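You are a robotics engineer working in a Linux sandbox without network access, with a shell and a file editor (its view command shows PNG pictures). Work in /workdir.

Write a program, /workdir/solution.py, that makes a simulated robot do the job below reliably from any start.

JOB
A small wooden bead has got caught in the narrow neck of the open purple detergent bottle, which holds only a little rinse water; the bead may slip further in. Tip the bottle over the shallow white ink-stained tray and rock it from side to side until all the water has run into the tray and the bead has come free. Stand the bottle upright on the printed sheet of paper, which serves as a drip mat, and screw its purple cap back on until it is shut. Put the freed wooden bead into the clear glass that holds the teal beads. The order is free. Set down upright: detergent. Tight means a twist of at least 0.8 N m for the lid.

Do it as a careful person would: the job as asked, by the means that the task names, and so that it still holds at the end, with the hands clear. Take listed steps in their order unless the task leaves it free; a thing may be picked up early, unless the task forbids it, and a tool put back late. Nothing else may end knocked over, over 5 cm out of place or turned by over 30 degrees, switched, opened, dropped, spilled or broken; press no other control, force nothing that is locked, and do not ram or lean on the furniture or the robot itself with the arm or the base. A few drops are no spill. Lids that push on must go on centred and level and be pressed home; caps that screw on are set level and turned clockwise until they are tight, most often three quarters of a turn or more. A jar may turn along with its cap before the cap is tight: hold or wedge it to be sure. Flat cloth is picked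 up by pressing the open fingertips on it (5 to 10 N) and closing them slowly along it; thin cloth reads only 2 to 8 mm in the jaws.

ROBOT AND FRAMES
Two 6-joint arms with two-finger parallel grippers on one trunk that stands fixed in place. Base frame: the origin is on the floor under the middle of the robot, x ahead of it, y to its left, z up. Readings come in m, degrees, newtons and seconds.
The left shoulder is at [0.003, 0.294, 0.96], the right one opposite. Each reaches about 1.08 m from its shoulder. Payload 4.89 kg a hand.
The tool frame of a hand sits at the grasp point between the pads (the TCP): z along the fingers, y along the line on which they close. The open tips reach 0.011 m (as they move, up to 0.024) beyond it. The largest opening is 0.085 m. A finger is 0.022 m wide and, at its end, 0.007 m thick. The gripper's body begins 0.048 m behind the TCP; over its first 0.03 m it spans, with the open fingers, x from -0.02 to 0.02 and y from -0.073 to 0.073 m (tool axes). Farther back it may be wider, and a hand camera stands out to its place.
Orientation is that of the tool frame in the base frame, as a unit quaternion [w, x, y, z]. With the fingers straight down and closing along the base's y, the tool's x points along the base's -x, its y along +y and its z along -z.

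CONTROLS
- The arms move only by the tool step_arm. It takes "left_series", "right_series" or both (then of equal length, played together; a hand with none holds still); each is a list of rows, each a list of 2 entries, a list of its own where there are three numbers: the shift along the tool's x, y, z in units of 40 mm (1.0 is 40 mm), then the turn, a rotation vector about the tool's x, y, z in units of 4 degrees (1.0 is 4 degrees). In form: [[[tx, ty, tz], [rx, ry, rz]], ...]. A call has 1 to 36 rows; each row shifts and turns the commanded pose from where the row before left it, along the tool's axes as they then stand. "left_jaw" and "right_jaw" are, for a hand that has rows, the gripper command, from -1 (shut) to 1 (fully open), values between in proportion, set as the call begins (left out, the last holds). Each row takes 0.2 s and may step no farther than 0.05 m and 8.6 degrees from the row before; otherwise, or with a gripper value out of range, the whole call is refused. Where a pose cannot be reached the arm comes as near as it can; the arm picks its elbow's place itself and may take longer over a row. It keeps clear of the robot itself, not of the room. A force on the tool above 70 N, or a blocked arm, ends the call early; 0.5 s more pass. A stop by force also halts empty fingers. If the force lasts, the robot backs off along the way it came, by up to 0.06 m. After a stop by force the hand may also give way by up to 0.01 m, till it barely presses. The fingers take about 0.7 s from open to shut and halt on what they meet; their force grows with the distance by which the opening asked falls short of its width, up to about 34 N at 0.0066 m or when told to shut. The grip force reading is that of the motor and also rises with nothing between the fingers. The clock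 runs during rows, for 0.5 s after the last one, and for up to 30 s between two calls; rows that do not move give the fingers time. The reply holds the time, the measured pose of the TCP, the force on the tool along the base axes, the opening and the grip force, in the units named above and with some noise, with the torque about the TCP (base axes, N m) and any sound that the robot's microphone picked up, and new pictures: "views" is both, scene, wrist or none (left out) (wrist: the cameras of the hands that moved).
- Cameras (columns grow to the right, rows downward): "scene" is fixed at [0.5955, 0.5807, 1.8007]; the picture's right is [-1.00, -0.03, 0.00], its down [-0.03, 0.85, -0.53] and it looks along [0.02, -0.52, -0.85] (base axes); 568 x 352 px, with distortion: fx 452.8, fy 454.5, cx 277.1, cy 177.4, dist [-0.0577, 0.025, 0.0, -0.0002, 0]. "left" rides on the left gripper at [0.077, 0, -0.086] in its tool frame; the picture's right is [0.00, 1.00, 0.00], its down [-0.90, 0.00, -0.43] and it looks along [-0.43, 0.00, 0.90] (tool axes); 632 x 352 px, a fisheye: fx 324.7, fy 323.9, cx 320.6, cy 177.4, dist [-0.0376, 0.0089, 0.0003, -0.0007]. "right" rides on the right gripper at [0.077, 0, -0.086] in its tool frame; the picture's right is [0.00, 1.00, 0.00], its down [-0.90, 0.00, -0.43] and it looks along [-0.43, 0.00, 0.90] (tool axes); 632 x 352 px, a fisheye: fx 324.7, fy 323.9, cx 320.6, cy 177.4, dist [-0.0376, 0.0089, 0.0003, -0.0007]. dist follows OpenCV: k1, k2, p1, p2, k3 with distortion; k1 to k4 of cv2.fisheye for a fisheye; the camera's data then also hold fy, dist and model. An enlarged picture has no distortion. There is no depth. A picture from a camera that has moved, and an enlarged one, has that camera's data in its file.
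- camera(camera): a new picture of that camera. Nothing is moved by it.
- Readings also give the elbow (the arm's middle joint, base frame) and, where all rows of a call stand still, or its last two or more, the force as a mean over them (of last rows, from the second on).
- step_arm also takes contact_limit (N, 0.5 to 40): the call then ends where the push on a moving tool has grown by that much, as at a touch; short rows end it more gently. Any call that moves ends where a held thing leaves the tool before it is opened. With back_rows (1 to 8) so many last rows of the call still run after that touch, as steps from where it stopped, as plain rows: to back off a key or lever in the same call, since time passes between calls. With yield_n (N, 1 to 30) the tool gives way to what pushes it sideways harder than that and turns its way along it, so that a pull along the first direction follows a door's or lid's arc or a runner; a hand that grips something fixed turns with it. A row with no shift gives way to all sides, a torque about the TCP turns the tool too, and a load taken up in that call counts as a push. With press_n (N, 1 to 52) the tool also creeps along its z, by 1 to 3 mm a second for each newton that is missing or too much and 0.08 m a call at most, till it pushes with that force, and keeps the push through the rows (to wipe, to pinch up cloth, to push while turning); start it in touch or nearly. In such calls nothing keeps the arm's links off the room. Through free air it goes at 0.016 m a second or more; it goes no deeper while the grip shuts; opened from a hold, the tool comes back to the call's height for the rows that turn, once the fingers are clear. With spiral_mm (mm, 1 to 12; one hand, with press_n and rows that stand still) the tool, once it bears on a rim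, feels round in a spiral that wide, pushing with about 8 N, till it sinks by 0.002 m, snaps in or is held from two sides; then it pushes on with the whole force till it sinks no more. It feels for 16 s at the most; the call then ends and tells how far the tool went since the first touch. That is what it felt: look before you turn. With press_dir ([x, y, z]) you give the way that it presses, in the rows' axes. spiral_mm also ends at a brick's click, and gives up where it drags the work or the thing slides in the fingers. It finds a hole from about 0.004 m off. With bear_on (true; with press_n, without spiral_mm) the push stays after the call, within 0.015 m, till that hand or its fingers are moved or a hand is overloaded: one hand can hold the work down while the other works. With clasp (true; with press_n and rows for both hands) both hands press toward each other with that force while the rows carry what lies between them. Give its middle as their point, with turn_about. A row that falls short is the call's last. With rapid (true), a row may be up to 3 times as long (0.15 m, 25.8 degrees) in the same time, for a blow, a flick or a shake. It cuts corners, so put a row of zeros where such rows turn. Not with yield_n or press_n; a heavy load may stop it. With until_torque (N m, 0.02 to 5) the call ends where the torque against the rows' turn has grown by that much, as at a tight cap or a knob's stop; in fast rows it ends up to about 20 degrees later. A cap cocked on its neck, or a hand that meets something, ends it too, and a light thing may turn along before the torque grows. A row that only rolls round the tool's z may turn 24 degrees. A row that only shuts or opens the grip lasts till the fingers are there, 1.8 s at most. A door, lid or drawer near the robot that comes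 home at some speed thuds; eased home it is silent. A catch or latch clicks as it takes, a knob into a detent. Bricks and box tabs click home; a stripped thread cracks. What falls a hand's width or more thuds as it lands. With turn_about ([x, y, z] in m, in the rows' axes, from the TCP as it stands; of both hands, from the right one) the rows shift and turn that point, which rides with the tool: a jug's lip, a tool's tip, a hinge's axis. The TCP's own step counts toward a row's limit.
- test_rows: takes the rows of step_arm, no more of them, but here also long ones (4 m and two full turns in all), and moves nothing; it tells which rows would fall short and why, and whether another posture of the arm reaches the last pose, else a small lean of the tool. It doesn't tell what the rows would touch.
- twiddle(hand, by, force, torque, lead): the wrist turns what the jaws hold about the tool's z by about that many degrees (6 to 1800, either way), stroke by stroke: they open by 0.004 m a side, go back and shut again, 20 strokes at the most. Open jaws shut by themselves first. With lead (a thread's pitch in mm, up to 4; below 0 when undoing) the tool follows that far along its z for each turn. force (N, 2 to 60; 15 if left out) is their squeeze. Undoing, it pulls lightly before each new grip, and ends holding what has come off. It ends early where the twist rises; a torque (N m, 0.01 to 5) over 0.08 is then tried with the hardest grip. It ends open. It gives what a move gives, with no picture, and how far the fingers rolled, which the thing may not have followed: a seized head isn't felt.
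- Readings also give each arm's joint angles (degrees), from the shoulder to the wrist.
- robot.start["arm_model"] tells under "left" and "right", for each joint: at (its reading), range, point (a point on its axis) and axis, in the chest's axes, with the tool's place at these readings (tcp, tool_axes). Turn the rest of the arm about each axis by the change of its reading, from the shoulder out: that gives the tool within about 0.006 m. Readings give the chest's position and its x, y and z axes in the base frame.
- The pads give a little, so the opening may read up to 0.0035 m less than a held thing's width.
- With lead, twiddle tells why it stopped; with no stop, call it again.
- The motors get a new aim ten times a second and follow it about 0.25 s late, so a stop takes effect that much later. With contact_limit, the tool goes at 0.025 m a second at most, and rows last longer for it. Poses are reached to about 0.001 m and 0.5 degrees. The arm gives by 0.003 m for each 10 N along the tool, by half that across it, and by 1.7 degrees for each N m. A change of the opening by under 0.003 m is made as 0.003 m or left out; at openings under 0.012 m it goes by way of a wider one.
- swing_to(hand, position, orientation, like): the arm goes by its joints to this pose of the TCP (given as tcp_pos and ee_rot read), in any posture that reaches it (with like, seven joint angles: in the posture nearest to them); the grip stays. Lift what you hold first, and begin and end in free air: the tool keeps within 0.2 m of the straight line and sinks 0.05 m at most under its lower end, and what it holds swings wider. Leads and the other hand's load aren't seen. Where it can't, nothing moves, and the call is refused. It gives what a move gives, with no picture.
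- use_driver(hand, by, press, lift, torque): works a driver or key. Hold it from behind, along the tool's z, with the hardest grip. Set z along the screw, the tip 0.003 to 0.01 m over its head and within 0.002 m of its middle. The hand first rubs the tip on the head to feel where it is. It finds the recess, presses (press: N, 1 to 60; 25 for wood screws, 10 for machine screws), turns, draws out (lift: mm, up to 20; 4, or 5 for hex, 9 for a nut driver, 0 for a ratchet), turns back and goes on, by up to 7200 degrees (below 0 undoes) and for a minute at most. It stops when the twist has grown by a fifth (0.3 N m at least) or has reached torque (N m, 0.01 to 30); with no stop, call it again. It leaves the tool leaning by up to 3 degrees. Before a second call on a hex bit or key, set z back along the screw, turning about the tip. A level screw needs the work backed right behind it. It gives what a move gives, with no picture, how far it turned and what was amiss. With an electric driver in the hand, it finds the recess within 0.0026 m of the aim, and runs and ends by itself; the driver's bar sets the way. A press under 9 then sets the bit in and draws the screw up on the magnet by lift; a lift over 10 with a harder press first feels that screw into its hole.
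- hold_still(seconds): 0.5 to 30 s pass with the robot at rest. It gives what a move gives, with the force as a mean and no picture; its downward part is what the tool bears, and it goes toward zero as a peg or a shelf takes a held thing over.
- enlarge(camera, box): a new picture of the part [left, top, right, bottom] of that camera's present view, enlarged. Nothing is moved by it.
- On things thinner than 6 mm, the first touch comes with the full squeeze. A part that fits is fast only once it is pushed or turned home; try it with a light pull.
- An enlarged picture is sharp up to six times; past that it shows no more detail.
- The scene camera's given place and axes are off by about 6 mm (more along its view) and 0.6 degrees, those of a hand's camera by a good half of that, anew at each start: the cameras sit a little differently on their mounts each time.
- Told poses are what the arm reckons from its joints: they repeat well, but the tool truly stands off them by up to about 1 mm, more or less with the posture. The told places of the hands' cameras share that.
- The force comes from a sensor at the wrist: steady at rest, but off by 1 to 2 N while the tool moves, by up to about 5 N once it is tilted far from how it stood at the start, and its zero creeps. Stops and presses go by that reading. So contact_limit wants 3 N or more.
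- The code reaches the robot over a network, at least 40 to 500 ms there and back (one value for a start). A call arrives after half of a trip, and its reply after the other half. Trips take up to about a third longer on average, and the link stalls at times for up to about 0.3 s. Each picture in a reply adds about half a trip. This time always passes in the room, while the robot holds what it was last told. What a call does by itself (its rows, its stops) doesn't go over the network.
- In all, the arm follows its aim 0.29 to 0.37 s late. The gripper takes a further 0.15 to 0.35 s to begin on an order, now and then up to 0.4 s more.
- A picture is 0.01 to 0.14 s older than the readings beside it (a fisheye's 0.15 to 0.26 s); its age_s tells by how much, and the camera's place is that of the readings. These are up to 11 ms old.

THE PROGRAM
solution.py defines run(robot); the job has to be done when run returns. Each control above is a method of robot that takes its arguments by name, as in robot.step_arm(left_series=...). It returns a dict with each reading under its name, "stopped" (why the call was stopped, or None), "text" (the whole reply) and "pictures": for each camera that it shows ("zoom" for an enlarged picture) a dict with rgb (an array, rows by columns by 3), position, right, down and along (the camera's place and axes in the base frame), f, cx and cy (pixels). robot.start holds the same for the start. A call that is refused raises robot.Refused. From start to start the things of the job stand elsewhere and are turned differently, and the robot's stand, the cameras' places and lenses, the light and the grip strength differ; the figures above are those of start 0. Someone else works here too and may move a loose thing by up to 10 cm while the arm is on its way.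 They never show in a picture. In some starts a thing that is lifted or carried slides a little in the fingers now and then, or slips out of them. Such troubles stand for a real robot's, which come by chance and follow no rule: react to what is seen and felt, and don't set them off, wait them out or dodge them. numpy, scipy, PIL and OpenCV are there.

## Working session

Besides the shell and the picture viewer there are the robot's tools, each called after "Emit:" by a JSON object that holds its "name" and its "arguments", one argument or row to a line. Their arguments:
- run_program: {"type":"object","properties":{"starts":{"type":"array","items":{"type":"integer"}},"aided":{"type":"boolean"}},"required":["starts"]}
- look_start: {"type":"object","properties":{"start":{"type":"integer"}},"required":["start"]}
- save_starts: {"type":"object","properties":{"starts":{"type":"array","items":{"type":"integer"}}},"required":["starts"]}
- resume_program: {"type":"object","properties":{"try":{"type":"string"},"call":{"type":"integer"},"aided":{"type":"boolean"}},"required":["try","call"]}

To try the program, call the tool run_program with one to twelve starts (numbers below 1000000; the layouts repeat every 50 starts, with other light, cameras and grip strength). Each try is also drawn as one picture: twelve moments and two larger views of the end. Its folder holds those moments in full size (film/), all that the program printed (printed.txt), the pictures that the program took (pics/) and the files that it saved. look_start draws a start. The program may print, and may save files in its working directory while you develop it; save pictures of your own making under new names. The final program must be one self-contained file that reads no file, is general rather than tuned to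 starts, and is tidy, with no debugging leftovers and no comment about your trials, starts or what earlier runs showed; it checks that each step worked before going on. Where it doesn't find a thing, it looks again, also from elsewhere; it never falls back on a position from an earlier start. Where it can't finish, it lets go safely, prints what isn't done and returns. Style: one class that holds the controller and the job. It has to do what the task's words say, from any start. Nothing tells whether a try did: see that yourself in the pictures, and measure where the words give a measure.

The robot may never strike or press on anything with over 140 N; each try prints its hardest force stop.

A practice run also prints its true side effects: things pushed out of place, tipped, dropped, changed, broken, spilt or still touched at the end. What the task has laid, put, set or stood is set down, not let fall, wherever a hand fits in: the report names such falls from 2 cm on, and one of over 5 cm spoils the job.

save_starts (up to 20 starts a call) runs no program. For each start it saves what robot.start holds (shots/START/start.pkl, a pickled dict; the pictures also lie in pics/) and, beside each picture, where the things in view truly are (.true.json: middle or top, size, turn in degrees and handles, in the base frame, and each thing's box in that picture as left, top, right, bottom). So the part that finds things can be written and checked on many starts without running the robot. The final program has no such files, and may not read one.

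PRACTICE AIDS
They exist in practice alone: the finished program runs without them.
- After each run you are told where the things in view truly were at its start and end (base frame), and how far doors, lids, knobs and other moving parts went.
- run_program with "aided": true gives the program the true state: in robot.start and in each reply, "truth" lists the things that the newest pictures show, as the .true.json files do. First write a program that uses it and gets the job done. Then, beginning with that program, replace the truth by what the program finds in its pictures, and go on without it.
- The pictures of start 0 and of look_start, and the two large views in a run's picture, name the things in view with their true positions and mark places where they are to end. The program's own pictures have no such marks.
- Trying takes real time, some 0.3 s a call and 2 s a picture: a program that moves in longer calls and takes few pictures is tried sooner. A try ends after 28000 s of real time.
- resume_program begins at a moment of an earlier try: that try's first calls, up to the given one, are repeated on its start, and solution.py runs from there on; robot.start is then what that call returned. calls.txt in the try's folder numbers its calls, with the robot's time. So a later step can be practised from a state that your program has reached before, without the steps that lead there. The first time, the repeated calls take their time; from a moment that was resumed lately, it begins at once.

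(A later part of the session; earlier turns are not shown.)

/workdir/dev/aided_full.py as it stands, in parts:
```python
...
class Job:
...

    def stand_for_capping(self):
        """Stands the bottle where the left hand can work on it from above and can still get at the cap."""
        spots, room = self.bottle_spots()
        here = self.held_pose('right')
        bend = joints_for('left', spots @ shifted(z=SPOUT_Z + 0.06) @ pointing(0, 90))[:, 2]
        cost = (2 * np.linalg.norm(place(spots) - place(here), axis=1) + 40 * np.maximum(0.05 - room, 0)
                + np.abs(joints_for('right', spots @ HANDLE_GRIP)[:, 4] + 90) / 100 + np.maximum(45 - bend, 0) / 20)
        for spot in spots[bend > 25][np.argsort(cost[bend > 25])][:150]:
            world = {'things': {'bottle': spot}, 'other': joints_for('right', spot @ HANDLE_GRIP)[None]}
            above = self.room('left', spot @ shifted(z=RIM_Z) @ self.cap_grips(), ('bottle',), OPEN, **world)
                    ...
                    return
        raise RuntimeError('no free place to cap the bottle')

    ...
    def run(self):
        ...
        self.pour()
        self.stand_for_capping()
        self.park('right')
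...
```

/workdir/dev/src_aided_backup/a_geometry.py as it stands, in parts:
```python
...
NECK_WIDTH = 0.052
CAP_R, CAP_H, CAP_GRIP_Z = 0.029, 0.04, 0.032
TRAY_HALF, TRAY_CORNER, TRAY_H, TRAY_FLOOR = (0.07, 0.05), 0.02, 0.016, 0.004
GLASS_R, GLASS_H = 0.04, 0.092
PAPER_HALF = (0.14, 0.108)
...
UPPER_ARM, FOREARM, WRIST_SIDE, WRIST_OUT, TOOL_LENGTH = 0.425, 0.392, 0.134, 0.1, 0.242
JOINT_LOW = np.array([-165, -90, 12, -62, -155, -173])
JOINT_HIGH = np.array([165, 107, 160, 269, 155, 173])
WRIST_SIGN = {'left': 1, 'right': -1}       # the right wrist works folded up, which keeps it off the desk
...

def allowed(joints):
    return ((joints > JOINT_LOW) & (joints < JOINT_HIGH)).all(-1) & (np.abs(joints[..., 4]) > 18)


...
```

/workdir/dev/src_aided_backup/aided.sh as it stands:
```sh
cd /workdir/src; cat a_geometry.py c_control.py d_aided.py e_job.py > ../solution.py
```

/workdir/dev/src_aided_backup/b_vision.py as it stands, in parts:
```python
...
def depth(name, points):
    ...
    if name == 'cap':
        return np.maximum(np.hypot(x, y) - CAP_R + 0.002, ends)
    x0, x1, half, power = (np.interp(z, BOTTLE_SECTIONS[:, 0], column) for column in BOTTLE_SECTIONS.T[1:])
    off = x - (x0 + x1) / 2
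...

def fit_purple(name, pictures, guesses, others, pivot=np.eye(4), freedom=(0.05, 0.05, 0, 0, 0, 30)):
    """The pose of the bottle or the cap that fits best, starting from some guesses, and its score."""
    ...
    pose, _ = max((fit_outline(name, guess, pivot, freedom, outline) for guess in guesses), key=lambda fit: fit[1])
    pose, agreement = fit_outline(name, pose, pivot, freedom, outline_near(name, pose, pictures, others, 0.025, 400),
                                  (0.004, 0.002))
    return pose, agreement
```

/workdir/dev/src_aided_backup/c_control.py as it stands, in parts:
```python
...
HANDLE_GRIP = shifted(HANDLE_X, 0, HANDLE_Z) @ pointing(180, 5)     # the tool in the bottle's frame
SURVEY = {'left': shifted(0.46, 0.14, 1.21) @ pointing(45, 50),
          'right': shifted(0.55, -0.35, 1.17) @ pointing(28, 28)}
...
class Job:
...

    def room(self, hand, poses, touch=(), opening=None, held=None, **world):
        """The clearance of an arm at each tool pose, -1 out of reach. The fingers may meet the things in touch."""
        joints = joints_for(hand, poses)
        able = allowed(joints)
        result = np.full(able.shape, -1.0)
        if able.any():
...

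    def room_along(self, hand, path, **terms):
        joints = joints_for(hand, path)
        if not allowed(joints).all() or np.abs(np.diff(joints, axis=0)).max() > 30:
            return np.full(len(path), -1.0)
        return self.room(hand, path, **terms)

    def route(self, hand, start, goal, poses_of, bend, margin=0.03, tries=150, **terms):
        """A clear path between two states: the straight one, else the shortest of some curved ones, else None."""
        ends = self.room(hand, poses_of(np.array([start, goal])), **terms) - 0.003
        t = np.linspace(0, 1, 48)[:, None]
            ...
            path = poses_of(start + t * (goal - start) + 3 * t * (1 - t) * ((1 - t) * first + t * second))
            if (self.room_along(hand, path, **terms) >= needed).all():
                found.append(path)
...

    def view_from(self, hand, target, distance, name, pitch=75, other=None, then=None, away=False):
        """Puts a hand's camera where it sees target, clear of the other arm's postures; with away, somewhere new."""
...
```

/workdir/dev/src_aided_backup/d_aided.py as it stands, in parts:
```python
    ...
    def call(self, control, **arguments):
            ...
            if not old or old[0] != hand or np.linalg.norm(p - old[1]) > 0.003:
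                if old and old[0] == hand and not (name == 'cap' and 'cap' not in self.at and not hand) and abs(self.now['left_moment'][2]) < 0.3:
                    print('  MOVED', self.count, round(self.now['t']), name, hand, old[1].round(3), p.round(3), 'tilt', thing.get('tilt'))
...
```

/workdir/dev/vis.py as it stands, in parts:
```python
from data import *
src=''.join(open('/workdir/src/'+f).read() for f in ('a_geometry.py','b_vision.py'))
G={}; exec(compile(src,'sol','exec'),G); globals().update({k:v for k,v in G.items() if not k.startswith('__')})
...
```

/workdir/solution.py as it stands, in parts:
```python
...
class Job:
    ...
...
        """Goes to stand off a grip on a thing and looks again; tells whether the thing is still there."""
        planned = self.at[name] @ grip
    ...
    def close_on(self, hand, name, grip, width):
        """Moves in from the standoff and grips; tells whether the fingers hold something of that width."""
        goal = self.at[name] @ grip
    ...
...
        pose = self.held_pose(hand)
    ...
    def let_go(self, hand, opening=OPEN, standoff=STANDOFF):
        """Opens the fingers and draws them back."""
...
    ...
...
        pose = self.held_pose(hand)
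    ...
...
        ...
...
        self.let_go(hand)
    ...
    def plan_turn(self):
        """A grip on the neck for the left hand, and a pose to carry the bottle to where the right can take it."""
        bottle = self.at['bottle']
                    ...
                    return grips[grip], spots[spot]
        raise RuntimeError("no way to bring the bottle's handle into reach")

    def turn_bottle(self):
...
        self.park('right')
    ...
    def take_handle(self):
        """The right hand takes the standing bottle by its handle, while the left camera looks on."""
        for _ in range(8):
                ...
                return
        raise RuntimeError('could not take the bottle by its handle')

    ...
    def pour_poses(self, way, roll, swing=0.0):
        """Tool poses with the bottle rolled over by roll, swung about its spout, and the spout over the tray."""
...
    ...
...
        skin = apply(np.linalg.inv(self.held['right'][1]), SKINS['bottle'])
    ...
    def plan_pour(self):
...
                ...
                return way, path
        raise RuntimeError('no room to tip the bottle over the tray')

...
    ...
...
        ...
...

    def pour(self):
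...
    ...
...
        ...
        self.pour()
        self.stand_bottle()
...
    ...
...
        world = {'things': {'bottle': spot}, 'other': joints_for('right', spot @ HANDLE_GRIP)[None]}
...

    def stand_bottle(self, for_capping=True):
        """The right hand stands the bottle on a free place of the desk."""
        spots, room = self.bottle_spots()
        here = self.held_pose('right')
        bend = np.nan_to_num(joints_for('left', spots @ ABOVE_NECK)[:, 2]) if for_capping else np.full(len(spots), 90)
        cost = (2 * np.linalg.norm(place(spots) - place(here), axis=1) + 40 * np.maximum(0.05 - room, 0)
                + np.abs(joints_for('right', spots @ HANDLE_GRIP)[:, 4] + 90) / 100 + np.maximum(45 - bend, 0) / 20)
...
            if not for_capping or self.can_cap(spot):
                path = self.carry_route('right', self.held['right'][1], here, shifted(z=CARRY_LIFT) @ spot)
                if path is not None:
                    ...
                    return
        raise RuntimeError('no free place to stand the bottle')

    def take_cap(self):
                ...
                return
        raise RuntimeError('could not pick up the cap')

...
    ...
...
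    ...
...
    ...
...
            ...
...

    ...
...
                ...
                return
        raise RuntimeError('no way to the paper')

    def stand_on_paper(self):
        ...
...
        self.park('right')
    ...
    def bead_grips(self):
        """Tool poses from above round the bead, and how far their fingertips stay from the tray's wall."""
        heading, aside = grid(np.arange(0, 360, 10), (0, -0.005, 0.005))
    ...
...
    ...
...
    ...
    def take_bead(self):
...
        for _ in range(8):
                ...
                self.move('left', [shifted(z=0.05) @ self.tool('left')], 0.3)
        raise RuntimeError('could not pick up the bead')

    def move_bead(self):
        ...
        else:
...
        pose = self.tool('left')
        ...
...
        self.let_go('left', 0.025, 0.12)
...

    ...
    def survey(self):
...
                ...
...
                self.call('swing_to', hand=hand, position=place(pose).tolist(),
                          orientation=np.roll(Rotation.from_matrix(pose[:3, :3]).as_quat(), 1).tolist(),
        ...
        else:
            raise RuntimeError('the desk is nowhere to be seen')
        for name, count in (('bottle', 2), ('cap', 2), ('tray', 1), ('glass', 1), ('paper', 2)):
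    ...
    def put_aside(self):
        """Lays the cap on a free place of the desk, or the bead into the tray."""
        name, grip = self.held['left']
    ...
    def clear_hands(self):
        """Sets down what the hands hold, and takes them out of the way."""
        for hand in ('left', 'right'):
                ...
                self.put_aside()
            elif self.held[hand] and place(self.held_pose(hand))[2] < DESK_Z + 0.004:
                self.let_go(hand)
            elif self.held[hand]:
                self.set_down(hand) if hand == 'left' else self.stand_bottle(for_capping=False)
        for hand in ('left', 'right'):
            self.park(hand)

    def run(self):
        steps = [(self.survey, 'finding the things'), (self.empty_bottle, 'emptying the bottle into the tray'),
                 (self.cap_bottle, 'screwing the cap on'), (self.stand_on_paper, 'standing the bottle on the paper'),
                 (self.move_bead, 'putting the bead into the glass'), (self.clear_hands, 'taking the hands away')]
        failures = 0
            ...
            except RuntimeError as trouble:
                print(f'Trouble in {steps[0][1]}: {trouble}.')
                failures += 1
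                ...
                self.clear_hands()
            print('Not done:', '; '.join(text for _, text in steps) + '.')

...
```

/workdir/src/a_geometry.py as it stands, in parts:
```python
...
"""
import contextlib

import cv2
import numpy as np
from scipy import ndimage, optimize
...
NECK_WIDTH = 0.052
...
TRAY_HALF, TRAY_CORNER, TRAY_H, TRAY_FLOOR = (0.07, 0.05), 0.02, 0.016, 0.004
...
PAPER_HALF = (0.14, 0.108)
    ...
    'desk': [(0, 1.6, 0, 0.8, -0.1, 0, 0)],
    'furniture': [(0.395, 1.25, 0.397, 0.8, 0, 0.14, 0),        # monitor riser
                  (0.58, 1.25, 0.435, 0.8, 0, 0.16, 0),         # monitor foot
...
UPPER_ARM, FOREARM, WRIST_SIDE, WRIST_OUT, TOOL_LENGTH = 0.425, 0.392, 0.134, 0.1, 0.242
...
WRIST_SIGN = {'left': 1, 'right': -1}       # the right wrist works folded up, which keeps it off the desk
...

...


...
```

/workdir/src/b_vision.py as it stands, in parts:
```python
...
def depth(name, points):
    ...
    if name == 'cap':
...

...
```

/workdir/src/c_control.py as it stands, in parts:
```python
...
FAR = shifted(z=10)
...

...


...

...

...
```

```bash
cd /workdir/src; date; cp -r ../src ../dev/src_aided_backup; python3 - <<'E'
s=open('a_geometry.py').read()
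s=s.replace("""JOINT_LOW = np.array([-165, -90, 12, -62, -155, -173])
JOINT_HIGH = np.array([165, 107, 160, 269, 155, 173])""","""JOINT_LOW = np.array([-168, -93, 9, -65, -160, -174.5])
JOINT_HIGH = np.array([168, 110, 163, 272, 160, 174.5])""")
s=s.replace('''def allowed(joints):
    return ((joints > JOINT_LOW) & (joints < JOINT_HIGH)).all(-1) & (np.abs(joints[..., 4]) > 18)
''','''def allowed(joints, spare=4):
    """Whether the joints stay by spare degrees within their ranges and away from a stretched wrist."""
    return ((joints > JOINT_LOW + spare) & (joints < JOINT_HIGH - spare)).all(-1) & (np.abs(joints[..., 4]) > 15 + spare)
''')
s=s.replace("CAP_R, CAP_H, CAP_GRIP_Z = 0.029, 0.04, 0.032","CAP_R, CAP_H, CAP_GRIP_Z, CAP_SHUT_Z = 0.029, 0.04, 0.032, 0.247")
open('a_geometry.py','w').write(s)

s=open('b_vision.py').read()
s=s.replace("""        return np.maximum(np.hypot(x, y) - CAP_R + 0.002, ends)
""","""        side = np.hypot(x, y) - CAP_R
        return np.maximum(np.maximum(side, ends), 0.707 * (side + z - CAP_H + 0.004))
""")
s=s.replace("def fit_purple(name, pictures, guesses, others, pivot=np.eye(4), freedom=(0.05, 0.05, 0, 0, 0, 30)):","def fit_purple(name, pictures, guesses, others, pivot, freedom):")
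s=s.replace("""    pose, agreement = fit_outline(name, pose, pivot, freedom, outline_near(name, pose, pictures, others, 0.025, 400),
                                  (0.004, 0.002))
    return pose, agreement
""","""    outline = outline_near(name, pose, pictures, others, 0.025, 400)
    return fit_outline(name, pose, pivot, freedom, outline, (0.004, 0.002))
""")
open('b_vision.py','w').write(s)

s=open('c_control.py').read()
s=s.replace("""SURVEY = {'left': shifted(0.46, 0.14, 1.21) @ pointing(45, 50),""","""SURVEY = {'left': shifted(0.44, 0.12, 1.25) @ pointing(45, 52),""")
s=s.replace("""ROLLS = np.linspace(0, POUR_ROLL, 31)
""","""ROLLS = np.linspace(0, POUR_ROLL, 31)

# For each thing: the step of the search over the desk, the turns that are tried, and the score that shows it is there.
SEARCHES = {'bottle': (0.02, np.arange(0, 360, 45), 0.42), 'cap': (0.01, [0], 0.5),
            'tray': (0.01, np.arange(0, 180, 10), 0.38), 'paper': (0.018, np.arange(0, 180, 9), 0.45),
            'glass': (0.006, [0], 0.5), 'bead': (0.005, [0], 0.6)}
NEARBY, ANYWHERE = 0.13, 1.3
# How far a thing may shift along and turn about x, y, z: of the thing as it stands, and of the tool that holds it.
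ON_DESK = (0.05, 0.05, 0, 0, 0, 30)
IN_HAND = {'bottle': (0.008, 0.001, 0.008, 8, 8, 4), 'cap': (0.006, 0.0005, 0.003, 1, 3, 0)}
""")
s=s.replace("""        self.random = np.random.default_rng(0)
""","""        self.mounts = dict.fromkeys(OTHER, (0.5, place(CAMERA) @ CAMERA[:3, :3]))       # score, offset from the TCP
        self.capped = False
        self.random = np.random.default_rng(0)
""")
s=s.replace("""        reply = getattr(self.robot, control)(**arguments)
        if 'left_tcp_pos' in reply:""","""        try:
            reply = getattr(self.robot, control)(**arguments)
        except self.robot.Refused as refusal:
            raise RuntimeError(f'{control} was refused ({refusal})') from refusal
        if 'left_tcp_pos' in reply:""")
s=s.replace("""    def play(self, hand, rows, **options):""",'''    def held_pose(self, hand):
        return self.tool(hand) @ np.linalg.inv(self.held[hand][1])

    def pose_of(self, name):
        """Where a thing is, be it held or standing; None if that is not known."""
        for hand, held in self.held.items():
            if held and held[0] == name:
                return self.held_pose(hand)
        if name == 'cap' and self.capped:
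            return self.pose_of('bottle') @ shifted(z=CAP_SHUT_Z)
        return self.at.get(name)

    def play(self, hand, rows, **options):''')
s=s.replace("def room(self, hand, poses, touch=(), opening=None, held=None, **world):","def room(self, hand, poses, touch=(), opening=None, held=None, spare=4, **world):")
s=s.replace("        able = allowed(joints)\n","        able = allowed(joints, spare)\n")
s=s.replace("""    def room_along(self, hand, path, **terms):
        joints = joints_for(hand, path)
        if not allowed(joints).all() or np.abs(np.diff(joints, axis=0)).max() > 30:
            return np.full(len(path), -1.0)
        return self.room(hand, path, **terms)
""","""    def room_along(self, hand, path, spare, **terms):
        joints = joints_for(hand, path)
        if not allowed(joints, spare).all() or np.abs(np.diff(joints, axis=0)).max() > 30:
            return np.full(len(path), -1.0)
        return self.room(hand, path, spare=spare, **terms)
""")
s=s.replace("ends = self.room(hand, poses_of(np.array([start, goal])), **terms) - 0.003","ends = self.room(hand, poses_of(np.array([start, goal])), spare=0, **terms) - 0.003")
s=s.replace("if (self.room_along(hand, path, **terms) >= needed).all():","if (self.room_along(hand, path, 0, **terms) >= needed).all():")
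i=s.index("    def view_from(")
s=s[:i]+'''    def look(self, *hands):
        """New pictures from the hands' cameras, whose places are checked against the open fingers that they show."""
        pictures = []
        for hand in hands:
            picture = prepared(self.call('camera', camera=hand)['pictures'][hand])
            if self.opening(hand) > OPEN - 0.001:
                guesses = self.tool(hand) @ shifted(*grid(*[np.linspace(-0.009, 0.009, 7)] * 3))
                fingers, score = match('fingers', [picture], guesses, 0.003)
                if score > self.mounts[hand][0]:
                    self.mounts[hand] = score, picture['axes'] @ (picture['position'] - place(fingers))
            pictures.append(dict(picture, position=place(self.tool(hand)) + self.mounts[hand][1] @ picture['axes']))
        return pictures

    def other_purple(self, name):
        return {other: self.pose_of(other) for other in HEIGHTS if other != name and self.pose_of(other) is not None}

    def inside(self, name, poses):
        """Whether poses lie over the inside of the tray or the glass."""
        return beside(BLOCKS[name], place(np.linalg.inv(self.at[name]) @ poses))[..., 0] < 0

    def sighting(self, name, pictures, reach):
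        """The pose on the desk, within reach of a thing's last place, at which it shows best; and its score."""
        step, turns, _ = SEARCHES[name]
        offsets = step * np.arange(-np.ceil(reach / step), np.ceil(reach / step) + 1)
        x, y, _ = place(self.at.get(name, self.at['desk']))
        poses = standing(*grid(x + offsets, y + offsets))
        on_desk = place(np.linalg.inv(self.at['desk']) @ poses)[:, :2]
        poses = poses[((on_desk > 0.03) & (on_desk < (1.15, 0.45))).all(1)]
        if not len(poses):
            return None, 0
        if name == 'bead':
            poses[:, 2, 3] += BEAD_R + TRAY_FLOOR * self.inside('tray', poses) + GLASS_FILL * self.inside('glass', poses)
        poses = poses @ turned('z', turns)[:, None]
        if name not in HEIGHTS:
            return match(name, pictures, poses.reshape(-1, 4, 4), step)
        others = self.other_purple(name)
        scores = np.array([purple_scores(name, pictures, alike, others).sum(0) for alike in poses])
        guesses = poses[np.arange(len(turns)), scores.argmax(1)][np.argsort(-scores.max(1))]
        if name == 'bottle' and name in self.at:
            guesses = [*guesses, self.at[name]]
        return fit_purple(name, pictures, guesses, others, np.eye(4), ON_DESK) if scores.max() > 0.3 else (None, 0)

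    def locate(self, name, pictures, reach=NEARBY):
        """Notes where a thing stands; tells whether the pictures show it."""
        pose, score = self.sighting(name, pictures, reach)
        if score > SEARCHES[name][2]:
            self.at[name] = pose
        return score > SEARCHES[name][2]

    def has_moved(self, name, pictures):
        """Whether a thing clearly shows at another place than before, which is then noted."""
        pose, score = self.sighting(name, pictures, NEARBY)
        moved = (score > SEARCHES[name][2] and np.linalg.norm(place(pose) - place(self.at[name])) > 0.015
                 and (name in HEIGHTS or score > self.sighting(name, pictures, 0.001)[1] + 0.1))
        if moved:
            self.at[name] = pose
        return moved

    def look_round(self, pictures):
        """Keeps up with the small things on the desk, which the arms have to go round."""
        for name in ('tray', 'glass', 'cap'):
            if name in self.at:
                self.has_moved(name, pictures)

    def check_grip(self, hand, pictures, stands=False):
        """Notes how the held thing lies in the fingers now."""
        name, grip = self.held[hand]
        pose = self.held_pose(hand)
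        if stands:
            pose = standing(*place(pose)[:2], yaw_of(pose))
        pose, score = fit_purple(name, pictures, [pose], self.other_purple(name),
                                 *((np.eye(4), ON_DESK) if stands else (grip, IN_HAND[name])))
        if score > SEARCHES[name][2]:
            self.held[hand] = name, np.linalg.inv(pose) @ self.tool(hand)

    def view(self, name, target, distance, pitch, other=None, then=None, away=False):
        """Puts the left camera where it sees target, clear of the right arm's postures; with away, somewhere new."""
        heading, steep, roll, far = grid(np.arange(0, 360, 30), (45, 60, 75, 88), (0, 90, 180, 270), (1.0, 1.25))
        eyes = shifted(*target) @ pointing(heading, steep) @ shifted(z=-distance * far) @ turned('z', roll)
        poses = eyes @ turned('x', -10) @ np.linalg.inv(CAMERA)
        sight = target + (place(eyes) - target)[:, None] * np.linspace(0.15, 1, 9)[:, None]
        free = self.room_around('left', sight, 0, (name, 'desk'), other=other if then is None else then).min(1)
        cost = 100 * np.maximum(0.07 - free, 0) + np.abs(steep - pitch) / 15 + 4 * (far - 1)
        if away:
            near = np.linalg.norm(place(eyes) - place(self.tool('left') @ CAMERA), axis=1) < 0.4 * distance
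            cost += 10 * near + self.random.uniform(0, 2, len(cost))
        clear = np.minimum(self.room('left', poses), self.room('left', poses, other=other)) > 0.045
        if not clear.any():
            raise RuntimeError(f'no view of the {name}')
        self.go_to_any('left', poses[clear], cost[clear])

    def search(self, name, distance, pitch, **postures):
        """Gets a good view of a thing with the left camera, trying other sides and the whole desk if need be."""
        misses = 0 if name in self.at else 2
        for _ in range(10):
            if misses < 2:
                target, far = place(self.at[name] @ shifted(z=HEIGHTS.get(name, 0) / 2)), distance
            else:
                target, far = place(self.at['desk'] @ shifted(0.8 - 0.3 * ((misses - 2) % 3), 0.2)), max(distance, 0.45)
            self.view(name, target, far, pitch, away=misses > 0, **postures)
            pictures = self.look('left')
            if not self.locate(name, pictures, ANYWHERE if misses else NEARBY):
                misses += 1
            elif misses > 1 or np.linalg.norm((place(self.at[name]) - target)[:2]) > 0.08:
                misses = 0
            else:
                return pictures
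        raise RuntimeError(f'the {name} is nowhere to be seen')

'''
open('c_control.py','w').write(s)
s=open('a_geometry.py').read()
s=s.replace("GLASS_R, GLASS_H = 0.04, 0.092","GLASS_R, GLASS_H, GLASS_FILL = 0.04, 0.092, 0.018")
open('a_geometry.py','w').write(s)
E
cat > e_job.py <<'E'
    # ------------------------------------------------------------ taking hold and letting go

    def reach_for(self, hand, name, grip):
        """Goes to stand off a grip on a thing and looks again; tells whether the thing is still there."""
        planned = self.at[name] @ grip
        self.set_jaws(hand, OPEN)
        self.go_to_any(hand, (planned @ shifted(z=-STANDOFF))[None])
        if not self.locate(name, self.look(*sorted({hand, 'left'}))):
            return False
        shift, turn = steps_of(np.array([planned, self.at[name] @ grip]))
        return np.linalg.norm(shift) < 0.015 and np.linalg.norm(turn) < 10

    def close_on(self, hand, name, grip, width):
        """Moves in from the standoff and grips; tells whether the fingers hold something of that width."""
        goal = self.at[name] @ grip
        back = goal @ shifted(z=place(np.linalg.inv(goal) @ self.tool(hand))[2])
        if not self.follow(hand, [back, goal @ shifted(z=-0.03)], 0.4) and not self.follow(
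                hand, [goal], 0.15, contact_limit=8):
            self.set_jaws(hand, 0)
            if abs(self.opening(hand) - width) < 0.006:
                self.held[hand] = (name, np.linalg.inv(self.at.pop(name)) @ self.tool(hand))
                return True
            self.set_jaws(hand, OPEN)
        self.move(hand, [back], 0.4)
        return False

    def forget_grip(self, hand):
        """Notes the held thing as standing on the desk below the hand."""
        pose = self.held_pose(hand)
        self.at[self.held[hand][0]] = standing(*place(pose)[:2], yaw_of(pose))
        self.held[hand] = None

    def let_go(self, hand, opening=OPEN, standoff=STANDOFF):
        """Opens the fingers and draws them back."""
        self.forget_grip(hand)
        self.set_jaws(hand, opening)
        self.move(hand, [self.tool(hand) @ shifted(z=-standoff)], 0.4)

    def hover(self, hand):
        """Holds the thing in a hand upright just above the desk."""
        pose = self.held_pose(hand)
        self.move(hand, [standing(*place(pose)[:2], yaw_of(pose), CARRY_LIFT) @ self.held[hand][1]], 0.15)

    def set_down(self, hand):
        """Stands the held thing on the desk below it."""
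        self.check_grip(hand, self.look(hand))
        self.hover(hand)
        if not self.touch_down(hand, CARRY_LIFT + 0.015):
            raise RuntimeError(f'the {self.held[hand][0]} did not meet the desk')
        self.let_go(hand)

    # ------------------------------------------------------------ handling the bottle

    def plan_turn(self):
        """A grip on the neck for the left hand, and a pose to carry the bottle to where the right can take it."""
        bottle = self.at['bottle']
        heading, pitch, roll = grid(np.arange(0, 360, 15), (35, 55, 70), (0, 180))
        grips = shifted(z=RIM_Z + 0.008) @ pointing(heading, pitch) @ turned('z', roll)
        able = self.approach_room('left', bottle @ grips, 'bottle') > 0.02
        grips, pitch = grips[able], pitch[able]
        spots, room = self.bottle_spots()
        turn = wrapped(yaw_of(spots) - yaw_of(bottle))
        cost = (6 * np.linalg.norm(place(spots) - place(bottle), axis=1) + np.abs(turn) / 150
                + np.abs(joints_for('right', spots @ HANDLE_GRIP)[:, 4] + 90) / 100 + 40 * np.maximum(0.05 - room, 0))
        cost = cost[:, None] + np.abs(pitch - 55) / 40
        for share in np.linspace(0, 1, 5):
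            on_way = standing(*(place(bottle) + share * (place(spots) - place(bottle))).T[:2],
                              yaw_of(bottle) + share * turn, CARRY_LIFT)
            joints = joints_for('left', on_way[:, None] @ grips)
            cost[~(allowed(joints, 6) & (joints[..., 2] > 18 + 12 * share))] = np.inf
        lifted = shifted(z=CARRY_LIFT)
        for index in np.argsort(cost, axis=None)[:200]:
            spot, grip = np.unravel_index(index, cost.shape)
            if np.isfinite(cost[spot, grip]) and self.approach_room(
                    'left', (spots[spot] @ grips[grip])[None], 'bottle', things={'bottle': spots[spot]}) > 0.02:
                if self.carry_route('left', grips[grip], lifted @ bottle, lifted @ spots[spot],
                                    opening=NECK_WIDTH) is not None:
                    return grips[grip], spots[spot]
        raise RuntimeError("no way to bring the bottle's handle into reach")

    def turn_bottle(self):
        """The left hand takes the bottle by its neck and stands it with the handle toward the right hand."""
        if self.held['left']:
            raise RuntimeError("the bottle's handle is out of reach")
        self.park('right')
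        grip, spot = self.plan_turn()
        if self.reach_for('left', 'bottle', grip) and self.close_on('left', 'bottle', grip, NECK_WIDTH):
            self.hover('left')
            path = self.carry_route('left', self.held['left'][1], self.held_pose('left'), shifted(z=CARRY_LIFT) @ spot)
            if path is not None:
                self.move('left', path, 0.5)
            self.set_down('left')

    def take_handle(self):
        """The right hand takes the standing bottle by its handle, while the left camera looks on."""
        for _ in range(8):
            way = joints_for('right', self.at['bottle'] @ HANDLE_GRIP @ shifted(z=np.array([0, -STANDOFF])))
            self.look_round(self.search('bottle', 0.36, 70, other=np.vstack([way[allowed(way)], self.joints('right')])))
            grip = (self.at['bottle'] @ HANDLE_GRIP)[None]
            if self.approach_room('right', grip, 'bottle', other=()) < 0.015:
                self.turn_bottle()
            elif (self.approach_room('right', grip, 'bottle') > 0.012 and self.reach_for('right', 'bottle', HANDLE_GRIP)
                  and self.close_on('right', 'bottle', HANDLE_GRIP, HANDLE_WIDTH)):
                pictures = self.look('left', 'right')
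                self.check_grip('right', pictures, stands=True)
                self.look_round(pictures[:1])
                return
        raise RuntimeError('could not take the bottle by its handle')

    # ------------------------------------------------------------ emptying the bottle

    def pour_poses(self, way, roll, swing=0.0):
        """Tool poses with the bottle rolled over by roll, swung about its spout, and the spout over the tray."""
        middle, heading, side, pitch, heights = way
        roll, swing = np.broadcast_arrays(roll, swing)
        lean = np.interp(roll, (0, 70, 115, 155), (0, pitch, pitch, 10))
        bottle = turned('z', heading + 180 + swing) @ turned('y', -lean) @ turned('x', side * roll) @ shifted(z=-SPOUT_Z)
        spout = middle - np.interp(roll, (105, 140), (0.02, 0))[:, None] * bottle[:, :2, 2]
        return shifted(*spout.T, DESK_Z + np.interp(roll, ROLLS, heights)) @ bottle @ self.held['right'][1]

    def lowest_way(self, *course):
        """Adds to a course of pouring the least height of the spout at each roll."""
        skin = apply(np.linalg.inv(self.held['right'][1]), SKINS['bottle'])
        balls = np.concatenate([LINK_BALLS[3], finger_balls(HANDLE_WIDTH), np.pad(skin, ((0, 0), (0, 1)))])
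        heights = np.zeros(len(ROLLS))
        for swing in (0, -ROCK_SWING, ROCK_SWING):
            centres = apply(self.pour_poses((*course, 0 * ROLLS), ROLLS, swing * (ROLLS > BEAD_ROLL - 6)), balls[:, :3])
            for name in ('desk', 'furniture', 'tray', 'glass', 'cap'):
                margin = 0.016 if name in ('desk', 'tray') else 0.02
                lift = lift_over(BLOCKS[name], apply(np.linalg.inv(self.at[name]), centres), balls[:, 3] + margin)
                heights = np.maximum(heights, lift.max(1))
        for index in range(len(ROLLS) - 2, -1, -1):
            heights[index] = max(heights[index], heights[index + 1] - 0.012)
        for index in range(1, len(ROLLS)):
            heights[index] = max(heights[index], heights[index - 1] - 0.03)
        return *course, heights + np.interp(ROLLS, (50, 90), (0.02, 0))

    def plan_pour(self):
        """The way to pour (the tray's middle, heading, side to roll to, pitch, heights) and the path to its start."""
        options, middle = [], place(self.at['tray'])[:2]
        for heading, side, pitch in zip(*grid(np.arange(-30, 120, 10), (-1, 1), (3, 12, 25, 40))):
            roughly = self.pour_poses((middle, heading, side, pitch, 0 * ROLLS + 0.08), ROLLS[15:])
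            if not allowed(joints_for('right', roughly)).all():
                continue
            way = self.lowest_way(middle, heading, side, pitch)
            rocked = self.pour_poses(way, *grid((BEAD_ROLL, POUR_ROLL - 10), (-ROCK_SWING, ROCK_SWING)))
            room = min(self.room_along('right', self.pour_poses(way, ROLLS), 8, other=()).min(),
                       self.room('right', rocked, other=()).min())
            if room > 0.012:
                lengthwise = abs(np.sin(np.radians(heading - yaw_of(self.at['tray']))))
                height = np.interp((103, 103, 135, 150), ROLLS, way[-1]).mean()
                options.append((height - 0.008 * lengthwise, len(options), way))
        for _, _, way in sorted(options)[:12]:
            start = self.pour_poses(way, [0.0])[0] @ np.linalg.inv(self.held['right'][1])
            path = self.carry_route('right', self.held['right'][1], self.held_pose('right'), start, other=())
            if path is not None:
                return way, path
        raise RuntimeError('no room to tip the bottle over the tray')

    def tip(self, way, roll, pace):
        """Rolls the bottle on from where it is along the way of pouring."""
        rolls = np.linspace(0, POUR_ROLL, 168)
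        alike = (self.pour_poses(way, rolls)[:, :3, :3] * self.tool('right')[:3, :3]).sum((1, 2))
        self.move('right', self.pour_poses(way, np.linspace(rolls[alike.argmax()], roll, 24)), pace)

    def check_aim(self, way):
        """Looks how the bottle lies in the fingers, and that the tray is still in its place."""
        pictures = self.look('left', 'right')
        self.check_grip('right', pictures[1:])
        self.has_moved('tray', pictures[:1])
        if np.linalg.norm(place(self.at['tray'])[:2] - way[0]) > 0.015:
            raise RuntimeError('the tray has been moved')

    def pour(self):
        """Tips the held bottle over the tray and rocks it, first for the bead and then for the water."""
        self.hover('right')
        self.check_grip('right', self.look('right'))
        way, path = self.plan_pour()
        poses = np.concatenate([path[::8], self.pour_poses(way, np.linspace(0, POUR_ROLL, 6))])
        self.view('tray', place(self.at['tray']), 0.42, 60, joints_for('right', poses),
                  joints_for('right', self.pour_poses(way, (70, BEAD_ROLL))))
        self.check_aim(way)
        self.move('right', path, 0.5)
        wave, swell = np.sin(np.linspace(0, 4 * np.pi, 49)), np.sin(np.linspace(0, 2 * np.pi, 49)) ** 2
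        try:
            self.check_aim(way)
            self.tip(way, 70, 0.6)
            self.check_aim(way)
            self.tip(way, 90, 0.4)
            self.tip(way, BEAD_ROLL, 0.2)
            self.move('right', self.pour_poses(way, BEAD_ROLL, ROCK_SWING * wave), 0.5)
            self.check_aim(way)
            self.tip(way, POUR_ROLL, 0.2)
            self.move('right', self.pour_poses(way, POUR_ROLL - 25 * swell, ROCK_SWING * wave), 0.7)
        finally:
            if self.holds('right'):
                self.tip(way, 0, 0.8)
                self.check_grip('right', self.look('right'))

    def empty_bottle(self):
        self.search('tray', 0.35, 75)
        self.take_handle()
        self.pour()
        self.stand_for_capping()
        self.at.setdefault('bead', self.at['tray'])
        self.search('bead', 0.25, 85)

    # ------------------------------------------------------------ capping

    def can_cap(self, spot):
        """Whether the left hand can get at the cap and work from above on a bottle that stands at spot."""
        world = {'things': {'bottle': spot}, 'other': joints_for('right', spot @ HANDLE_GRIP)[None]}
        if not allowed(world['other']) or not joints_for('left', spot @ ABOVE_NECK)[2] > 22:
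            return False
        above = self.room('left', spot @ shifted(z=RIM_Z) @ CAP_GRIPS, ('bottle',), OPEN, (), **world)
        fetch = self.approach_room('left', self.at['cap'] @ CAP_GRIPS, 'cap', things={'bottle': spot}, other=())
        return np.sort(above)[2] > 0.012 and (fetch > 0.02).sum() >= 4

    def stand_for_capping(self):
        spots, room = self.bottle_spots()
        here = self.held_pose('right')
        bend = joints_for('left', spots @ ABOVE_NECK)[:, 2]
        cost = (2 * np.linalg.norm(place(spots) - place(here), axis=1) + 40 * np.maximum(0.05 - room, 0)
                + np.abs(joints_for('right', spots @ HANDLE_GRIP)[:, 4] + 90) / 100 + np.maximum(45 - bend, 0) / 20)
        for spot in spots[bend > 28][np.argsort(cost[bend > 28])][:150]:
            if self.can_cap(spot):
                path = self.carry_route('right', self.held['right'][1], here, shifted(z=CARRY_LIFT) @ spot)
                if path is not None:
                    self.move('right', path, 0.5)
                    self.set_down('right')
                    self.park('right')
                    return
        raise RuntimeError('no free place to cap the bottle')

    def take_cap(self):
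        for _ in range(6):
            self.search('cap', 0.3, 80)
            room = self.approach_room('left', self.at['cap'] @ CAP_GRIPS, 'cap')
            roll = np.abs(joints_for('left', self.at['cap'] @ CAP_GRIPS)[:, 5] - self.joints('left')[5])
            grip = CAP_GRIPS[np.argmax(np.where(room > 0, np.minimum(room, 0.04) - roll / 1e4, -1))]
            if room.max() > 0.008 and self.reach_for('left', 'cap', grip) and self.close_on('left', 'cap', grip, 2 * CAP_R):
                self.move('left', [shifted(z=STANDOFF) @ self.tool('left')], 0.4)
                return
        raise RuntimeError('could not pick up the cap')

    def over_neck(self, height):
        """The left tool's pose with the cap level at height on the bottle's axis, and its last joint wound back."""
        cap = standing(*place(self.held_pose('right') @ shifted(z=RIM_Z))[:2], 0, height)
        grip = self.held['left'][1]
        return cap @ turned('z', WOUND_BACK - joints_for('left', cap @ grip)[5]) @ grip

    def cap_height(self):
        return place(self.held_pose('left'))[2] - DESK_Z

    def seat_cap(self):
        """Sets the cap on the neck; tells whether it went down to the thread."""
        pictures = self.look('left', 'right')
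        self.check_grip('left', pictures[:1])
        self.check_grip('right', pictures, stands=True)
        self.move('left', [self.over_neck(SPOUT_Z + 0.025), self.over_neck(SPOUT_Z + 0.008)], 0.2)
        self.touch_down('left', 0.05)
        if self.cap_height() > RIM_Z + 0.008:
            self.play('left', [STILL] * 10, press_n=8, spiral_mm=7)
        return abs(self.cap_height() - RIM_Z) < 0.008

    def tighten_cap(self):
        """Turns the seated cap clockwise; tells whether it went round freely and then became tight."""
        self.play('left', [STILL] * 2)
        idle, axis = self.now['left_moment'][2], place(np.linalg.inv(self.held['left'][1])).tolist()
        while self.now['left_moment'][2] - idle < TIGHT and self.joints('left')[5] > -WOUND_BACK:
            if self.now['left_moment'][2] - idle < 0.15 and self.joints('left')[5] > 8 - WOUND_BACK:
                rows = [[[0, 0, 0], [0, 0, 2]]] * min(36, int((self.joints('left')[5] + WOUND_BACK) / 8))
                self.play('left', rows, press_n=8, until_torque=0.3, turn_about=axis)
            else:
                self.play('left', [[[0, 0, 0], [0, 0, 0.75]], STILL], turn_about=axis)
        return self.now['left_moment'][2] - idle >= TIGHT and WOUND_BACK - self.joints('left')[5] > 150

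    def cap_bottle(self):
        if not self.can_cap(self.at['bottle']):
            self.take_handle()
            self.hover('right')
            self.stand_for_capping()
        self.take_cap()
        self.take_handle()
        self.go_to_any('left', self.over_neck(SPOUT_Z + 0.025)[None])
        for _ in range(4):
            if self.seat_cap() and self.tighten_cap():
                self.capped = True
                self.let_go('left', standoff=0.06)
                del self.at['cap']
                return
            unwound = np.linspace(0, WOUND_BACK - self.joints('left')[5], 24)
            self.move('left', self.held_pose('left') @ turned('z', unwound) @ self.held['left'][1])
            self.move('left', [shifted(z=SPOUT_Z + 0.025 - self.cap_height()) @ self.tool('left')], 0.3, contact_limit=15)
        raise RuntimeError('the cap did not go on')

    # ------------------------------------------------------------ the paper

    def overhang(self, poses):
        """How far the foot of the bottle reaches over the paper's edge; negative where it lies within."""
        return (np.abs(apply(np.linalg.inv(self.at['paper']) @ poses, SKINS['bottle'])[..., :2]) - PAPER_HALF).max((-1, -2))

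    def carry_to_paper(self):
        x, y, yaw = grid(np.arange(-0.04, 0.05, 0.02), np.arange(-0.04, 0.05, 0.02), np.arange(140, 280, 10))
        spots = standing(*place(self.at['paper'] @ shifted(x, y)).T[:2], yaw)
        free = np.minimum(self.approach_room('right', spots @ HANDLE_GRIP, 'bottle', other=()),
                          self.room_around('right', apply(spots, SKINS['bottle']), 0, ('bottle', 'desk'), other=()).min(1))
        cost = (30 * np.hypot(x, y) + 30 * self.overhang(spots)
                + np.maximum(35 - joints_for('right', spots @ HANDLE_GRIP)[:, 2], 0) / 20)
        for spot in spots[free > 0.02][np.argsort(cost[free > 0.02])][:12]:
            path = self.carry_route('right', self.held['right'][1], self.held_pose('right'),
                                    shifted(z=CARRY_LIFT) @ spot, other=())
            if path is not None:
                if self.room('right', path[::4]).min() < 0.02:
                    self.view('paper', place(self.at['paper']), 0.55, 50, joints_for('right', path[::6]))
                self.move('right', path, 0.5)
                return
        raise RuntimeError('no way to the paper')

    def stand_on_paper(self):
        if not self.held['right']:
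            self.take_handle()
        self.look_round(self.search('paper', 0.55, 50))
        self.hover('right')
        self.check_grip('right', self.look('right'))
        self.carry_to_paper()
        if self.has_moved('paper', self.look('left')):
            self.carry_to_paper()
        self.set_down('right')
        pictures = self.look('left', 'right')
        self.has_moved('paper', pictures[:1])
        if not self.locate('bottle', pictures) or self.overhang(self.at['bottle']) > 0.01:
            raise RuntimeError('the bottle does not stand on the paper')
        self.park('right')

    # ------------------------------------------------------------ the bead

    def bead_grips(self):
        """Tool poses from above round the bead, and how far their fingertips stay from the tray's wall."""
        heading, aside = grid(np.arange(0, 360, 10), (0, -0.005, 0.005))
        poses = self.at['bead'] @ pointing(heading, 90) @ shifted(aside, 0, -0.016)
        tips = [(x, y, 0.02) for x in (-0.011, 0.011) for y in (-BEAD_OPENING / 2 - 0.006, BEAD_OPENING / 2 + 0.006)]
        outside = beside(BLOCKS['tray'], apply(np.linalg.inv(self.at['tray']) @ poses, tips))[..., 0]
        return poses, (-outside if self.inside('tray', self.at['bead']) else outside).min(1) - 0.3 * np.abs(aside)

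    def stand_over_bead(self, poses, cost):
        """Goes to the cheapest of some tool poses at the bead, just above it; tells whether the bead is still there."""
        planned = self.at['bead']
        clear = self.approach_room('left', poses, 'tray', BEAD_OPENING, 0.05) > 0.008
        grip = np.linalg.inv(planned) @ poses[clear][self.go_to_any('left', poses[clear] @ shifted(z=-0.05), cost[clear])]
        if not self.locate('bead', self.look('left'), 0.02):
            return False
        self.move('left', self.at['bead'] @ grip @ shifted(z=np.array([-0.05, -0.014])), 0.3)
        return True

    def roll_bead_inward(self):
        """Rolls the bead out of a corner of the tray under the closed fingertips."""
        inward = place(self.at['tray']) - place(self.at['bead'])
        heading = np.degrees(np.arctan2(inward[1], inward[0]))
        poses = (self.at['bead'] @ turned('z', heading) @ shifted(-0.005, 0, 0.028) @ pointing(np.array([0, 180]), 90))
        if self.stand_over_bead(poses, np.zeros(2)):
            self.set_jaws('left', 0)
            self.touch_down('left', 0.016, 3)
            self.follow('left', [shifted(*0.035 * unit(inward * (1, 1, 0))) @ self.tool('left')], 0.1)
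            self.move('left', [shifted(z=0.04) @ self.tool('left')], 0.3)

    def take_bead(self):
        """Picks the bead up; tells False if it lies in the glass already."""
        for _ in range(8):
            self.set_jaws('left', BEAD_OPENING)
            pictures = self.search('bead', 0.25, 85)
            self.locate('tray', pictures)
            self.has_moved('glass', pictures)
            if self.inside('glass', self.at['bead']):
                return False
            poses, wall = self.bead_grips()
            if wall.max() < 0.003 and self.inside('tray', self.at['bead']):
                self.roll_bead_inward()
            elif self.stand_over_bead(poses, 400 * np.maximum(0.014 - wall, 0)):
                self.touch_down('left', 0.025, 3)
                short = place(self.tool('left'))[2] - (place(self.at['bead'])[2] - BEAD_R + FINGER_REACH)
                self.move('left', [shifted(z=0.004 if short < 0.002 else 0.0013) @ self.tool('left')], 0.2)
                self.set_jaws('left', 0)
                if self.opening('left') > 0.012 and short < 0.005:
                    self.held['left'] = ('bead', np.linalg.inv(self.at['bead']) @ self.tool('left'))
                    self.move('left', [shifted(z=0.04) @ self.tool('left')], 0.3)
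                    return True
                self.set_jaws('left', BEAD_OPENING)
                self.move('left', [shifted(z=0.05) @ self.tool('left')], 0.3)
        raise RuntimeError('could not pick up the bead')

    def move_bead(self):
        self.search('glass', 0.3, 80)
        if not self.take_bead():
            return
        for _ in range(3):
            planned = self.at['glass']
            poses = planned @ shifted(z=GLASS_H + 0.05) @ pointing(np.arange(0, 360, 15), 90)
            room = np.minimum(self.room('left', poses), self.room('left', poses @ shifted(z=0.07), ('glass',)))
            self.go_to_any('left', poses[room > 0.015])
            if not self.locate('glass', self.look('left')):
                self.search('glass', 0.3, 80)
            elif np.linalg.norm(place(self.at['glass']) - place(planned)) < 0.02:
                break
        else:
            raise RuntimeError('could not get over the glass')
        pose = self.tool('left')
        pose[:2, 3] = place(self.at['glass'])[:2]
        self.move('left', [pose, pose @ shifted(z=0.04)], 0.3)
        self.touch_down('left', 0.06, 3)
        self.move('left', [shifted(z=0.003) @ self.tool('left')], 0.2)
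        if not self.holds('left') or place(self.held_pose('left'))[2] > DESK_Z + GLASS_H - 0.02:
            raise RuntimeError('the bead did not get down into the glass')
        self.let_go('left', 0.025, 0.12)
        if self.locate('bead', self.look('left')) and not self.inside('glass', self.at['bead']):
            raise RuntimeError('the bead lies beside the glass')

    # ------------------------------------------------------------ the whole job

    def survey(self):
        """Finds the desk, and on it the things that the arms have to mind."""
        x, y, yaw = grid(np.arange(-0.15, 0.25, 0.02), np.arange(-0.15, 0.2, 0.02), np.arange(-8, 9, 2))
        corners = standing(0.27, 0.295, -45) @ shifted(x, y) @ turned('z', yaw)
        for aside in (0, 15, -15):
            for hand in ('right', 'left'):
                pose = shifted(*place(SURVEY[hand])) @ turned('z', aside) @ shifted(*-place(SURVEY[hand])) @ SURVEY[hand]
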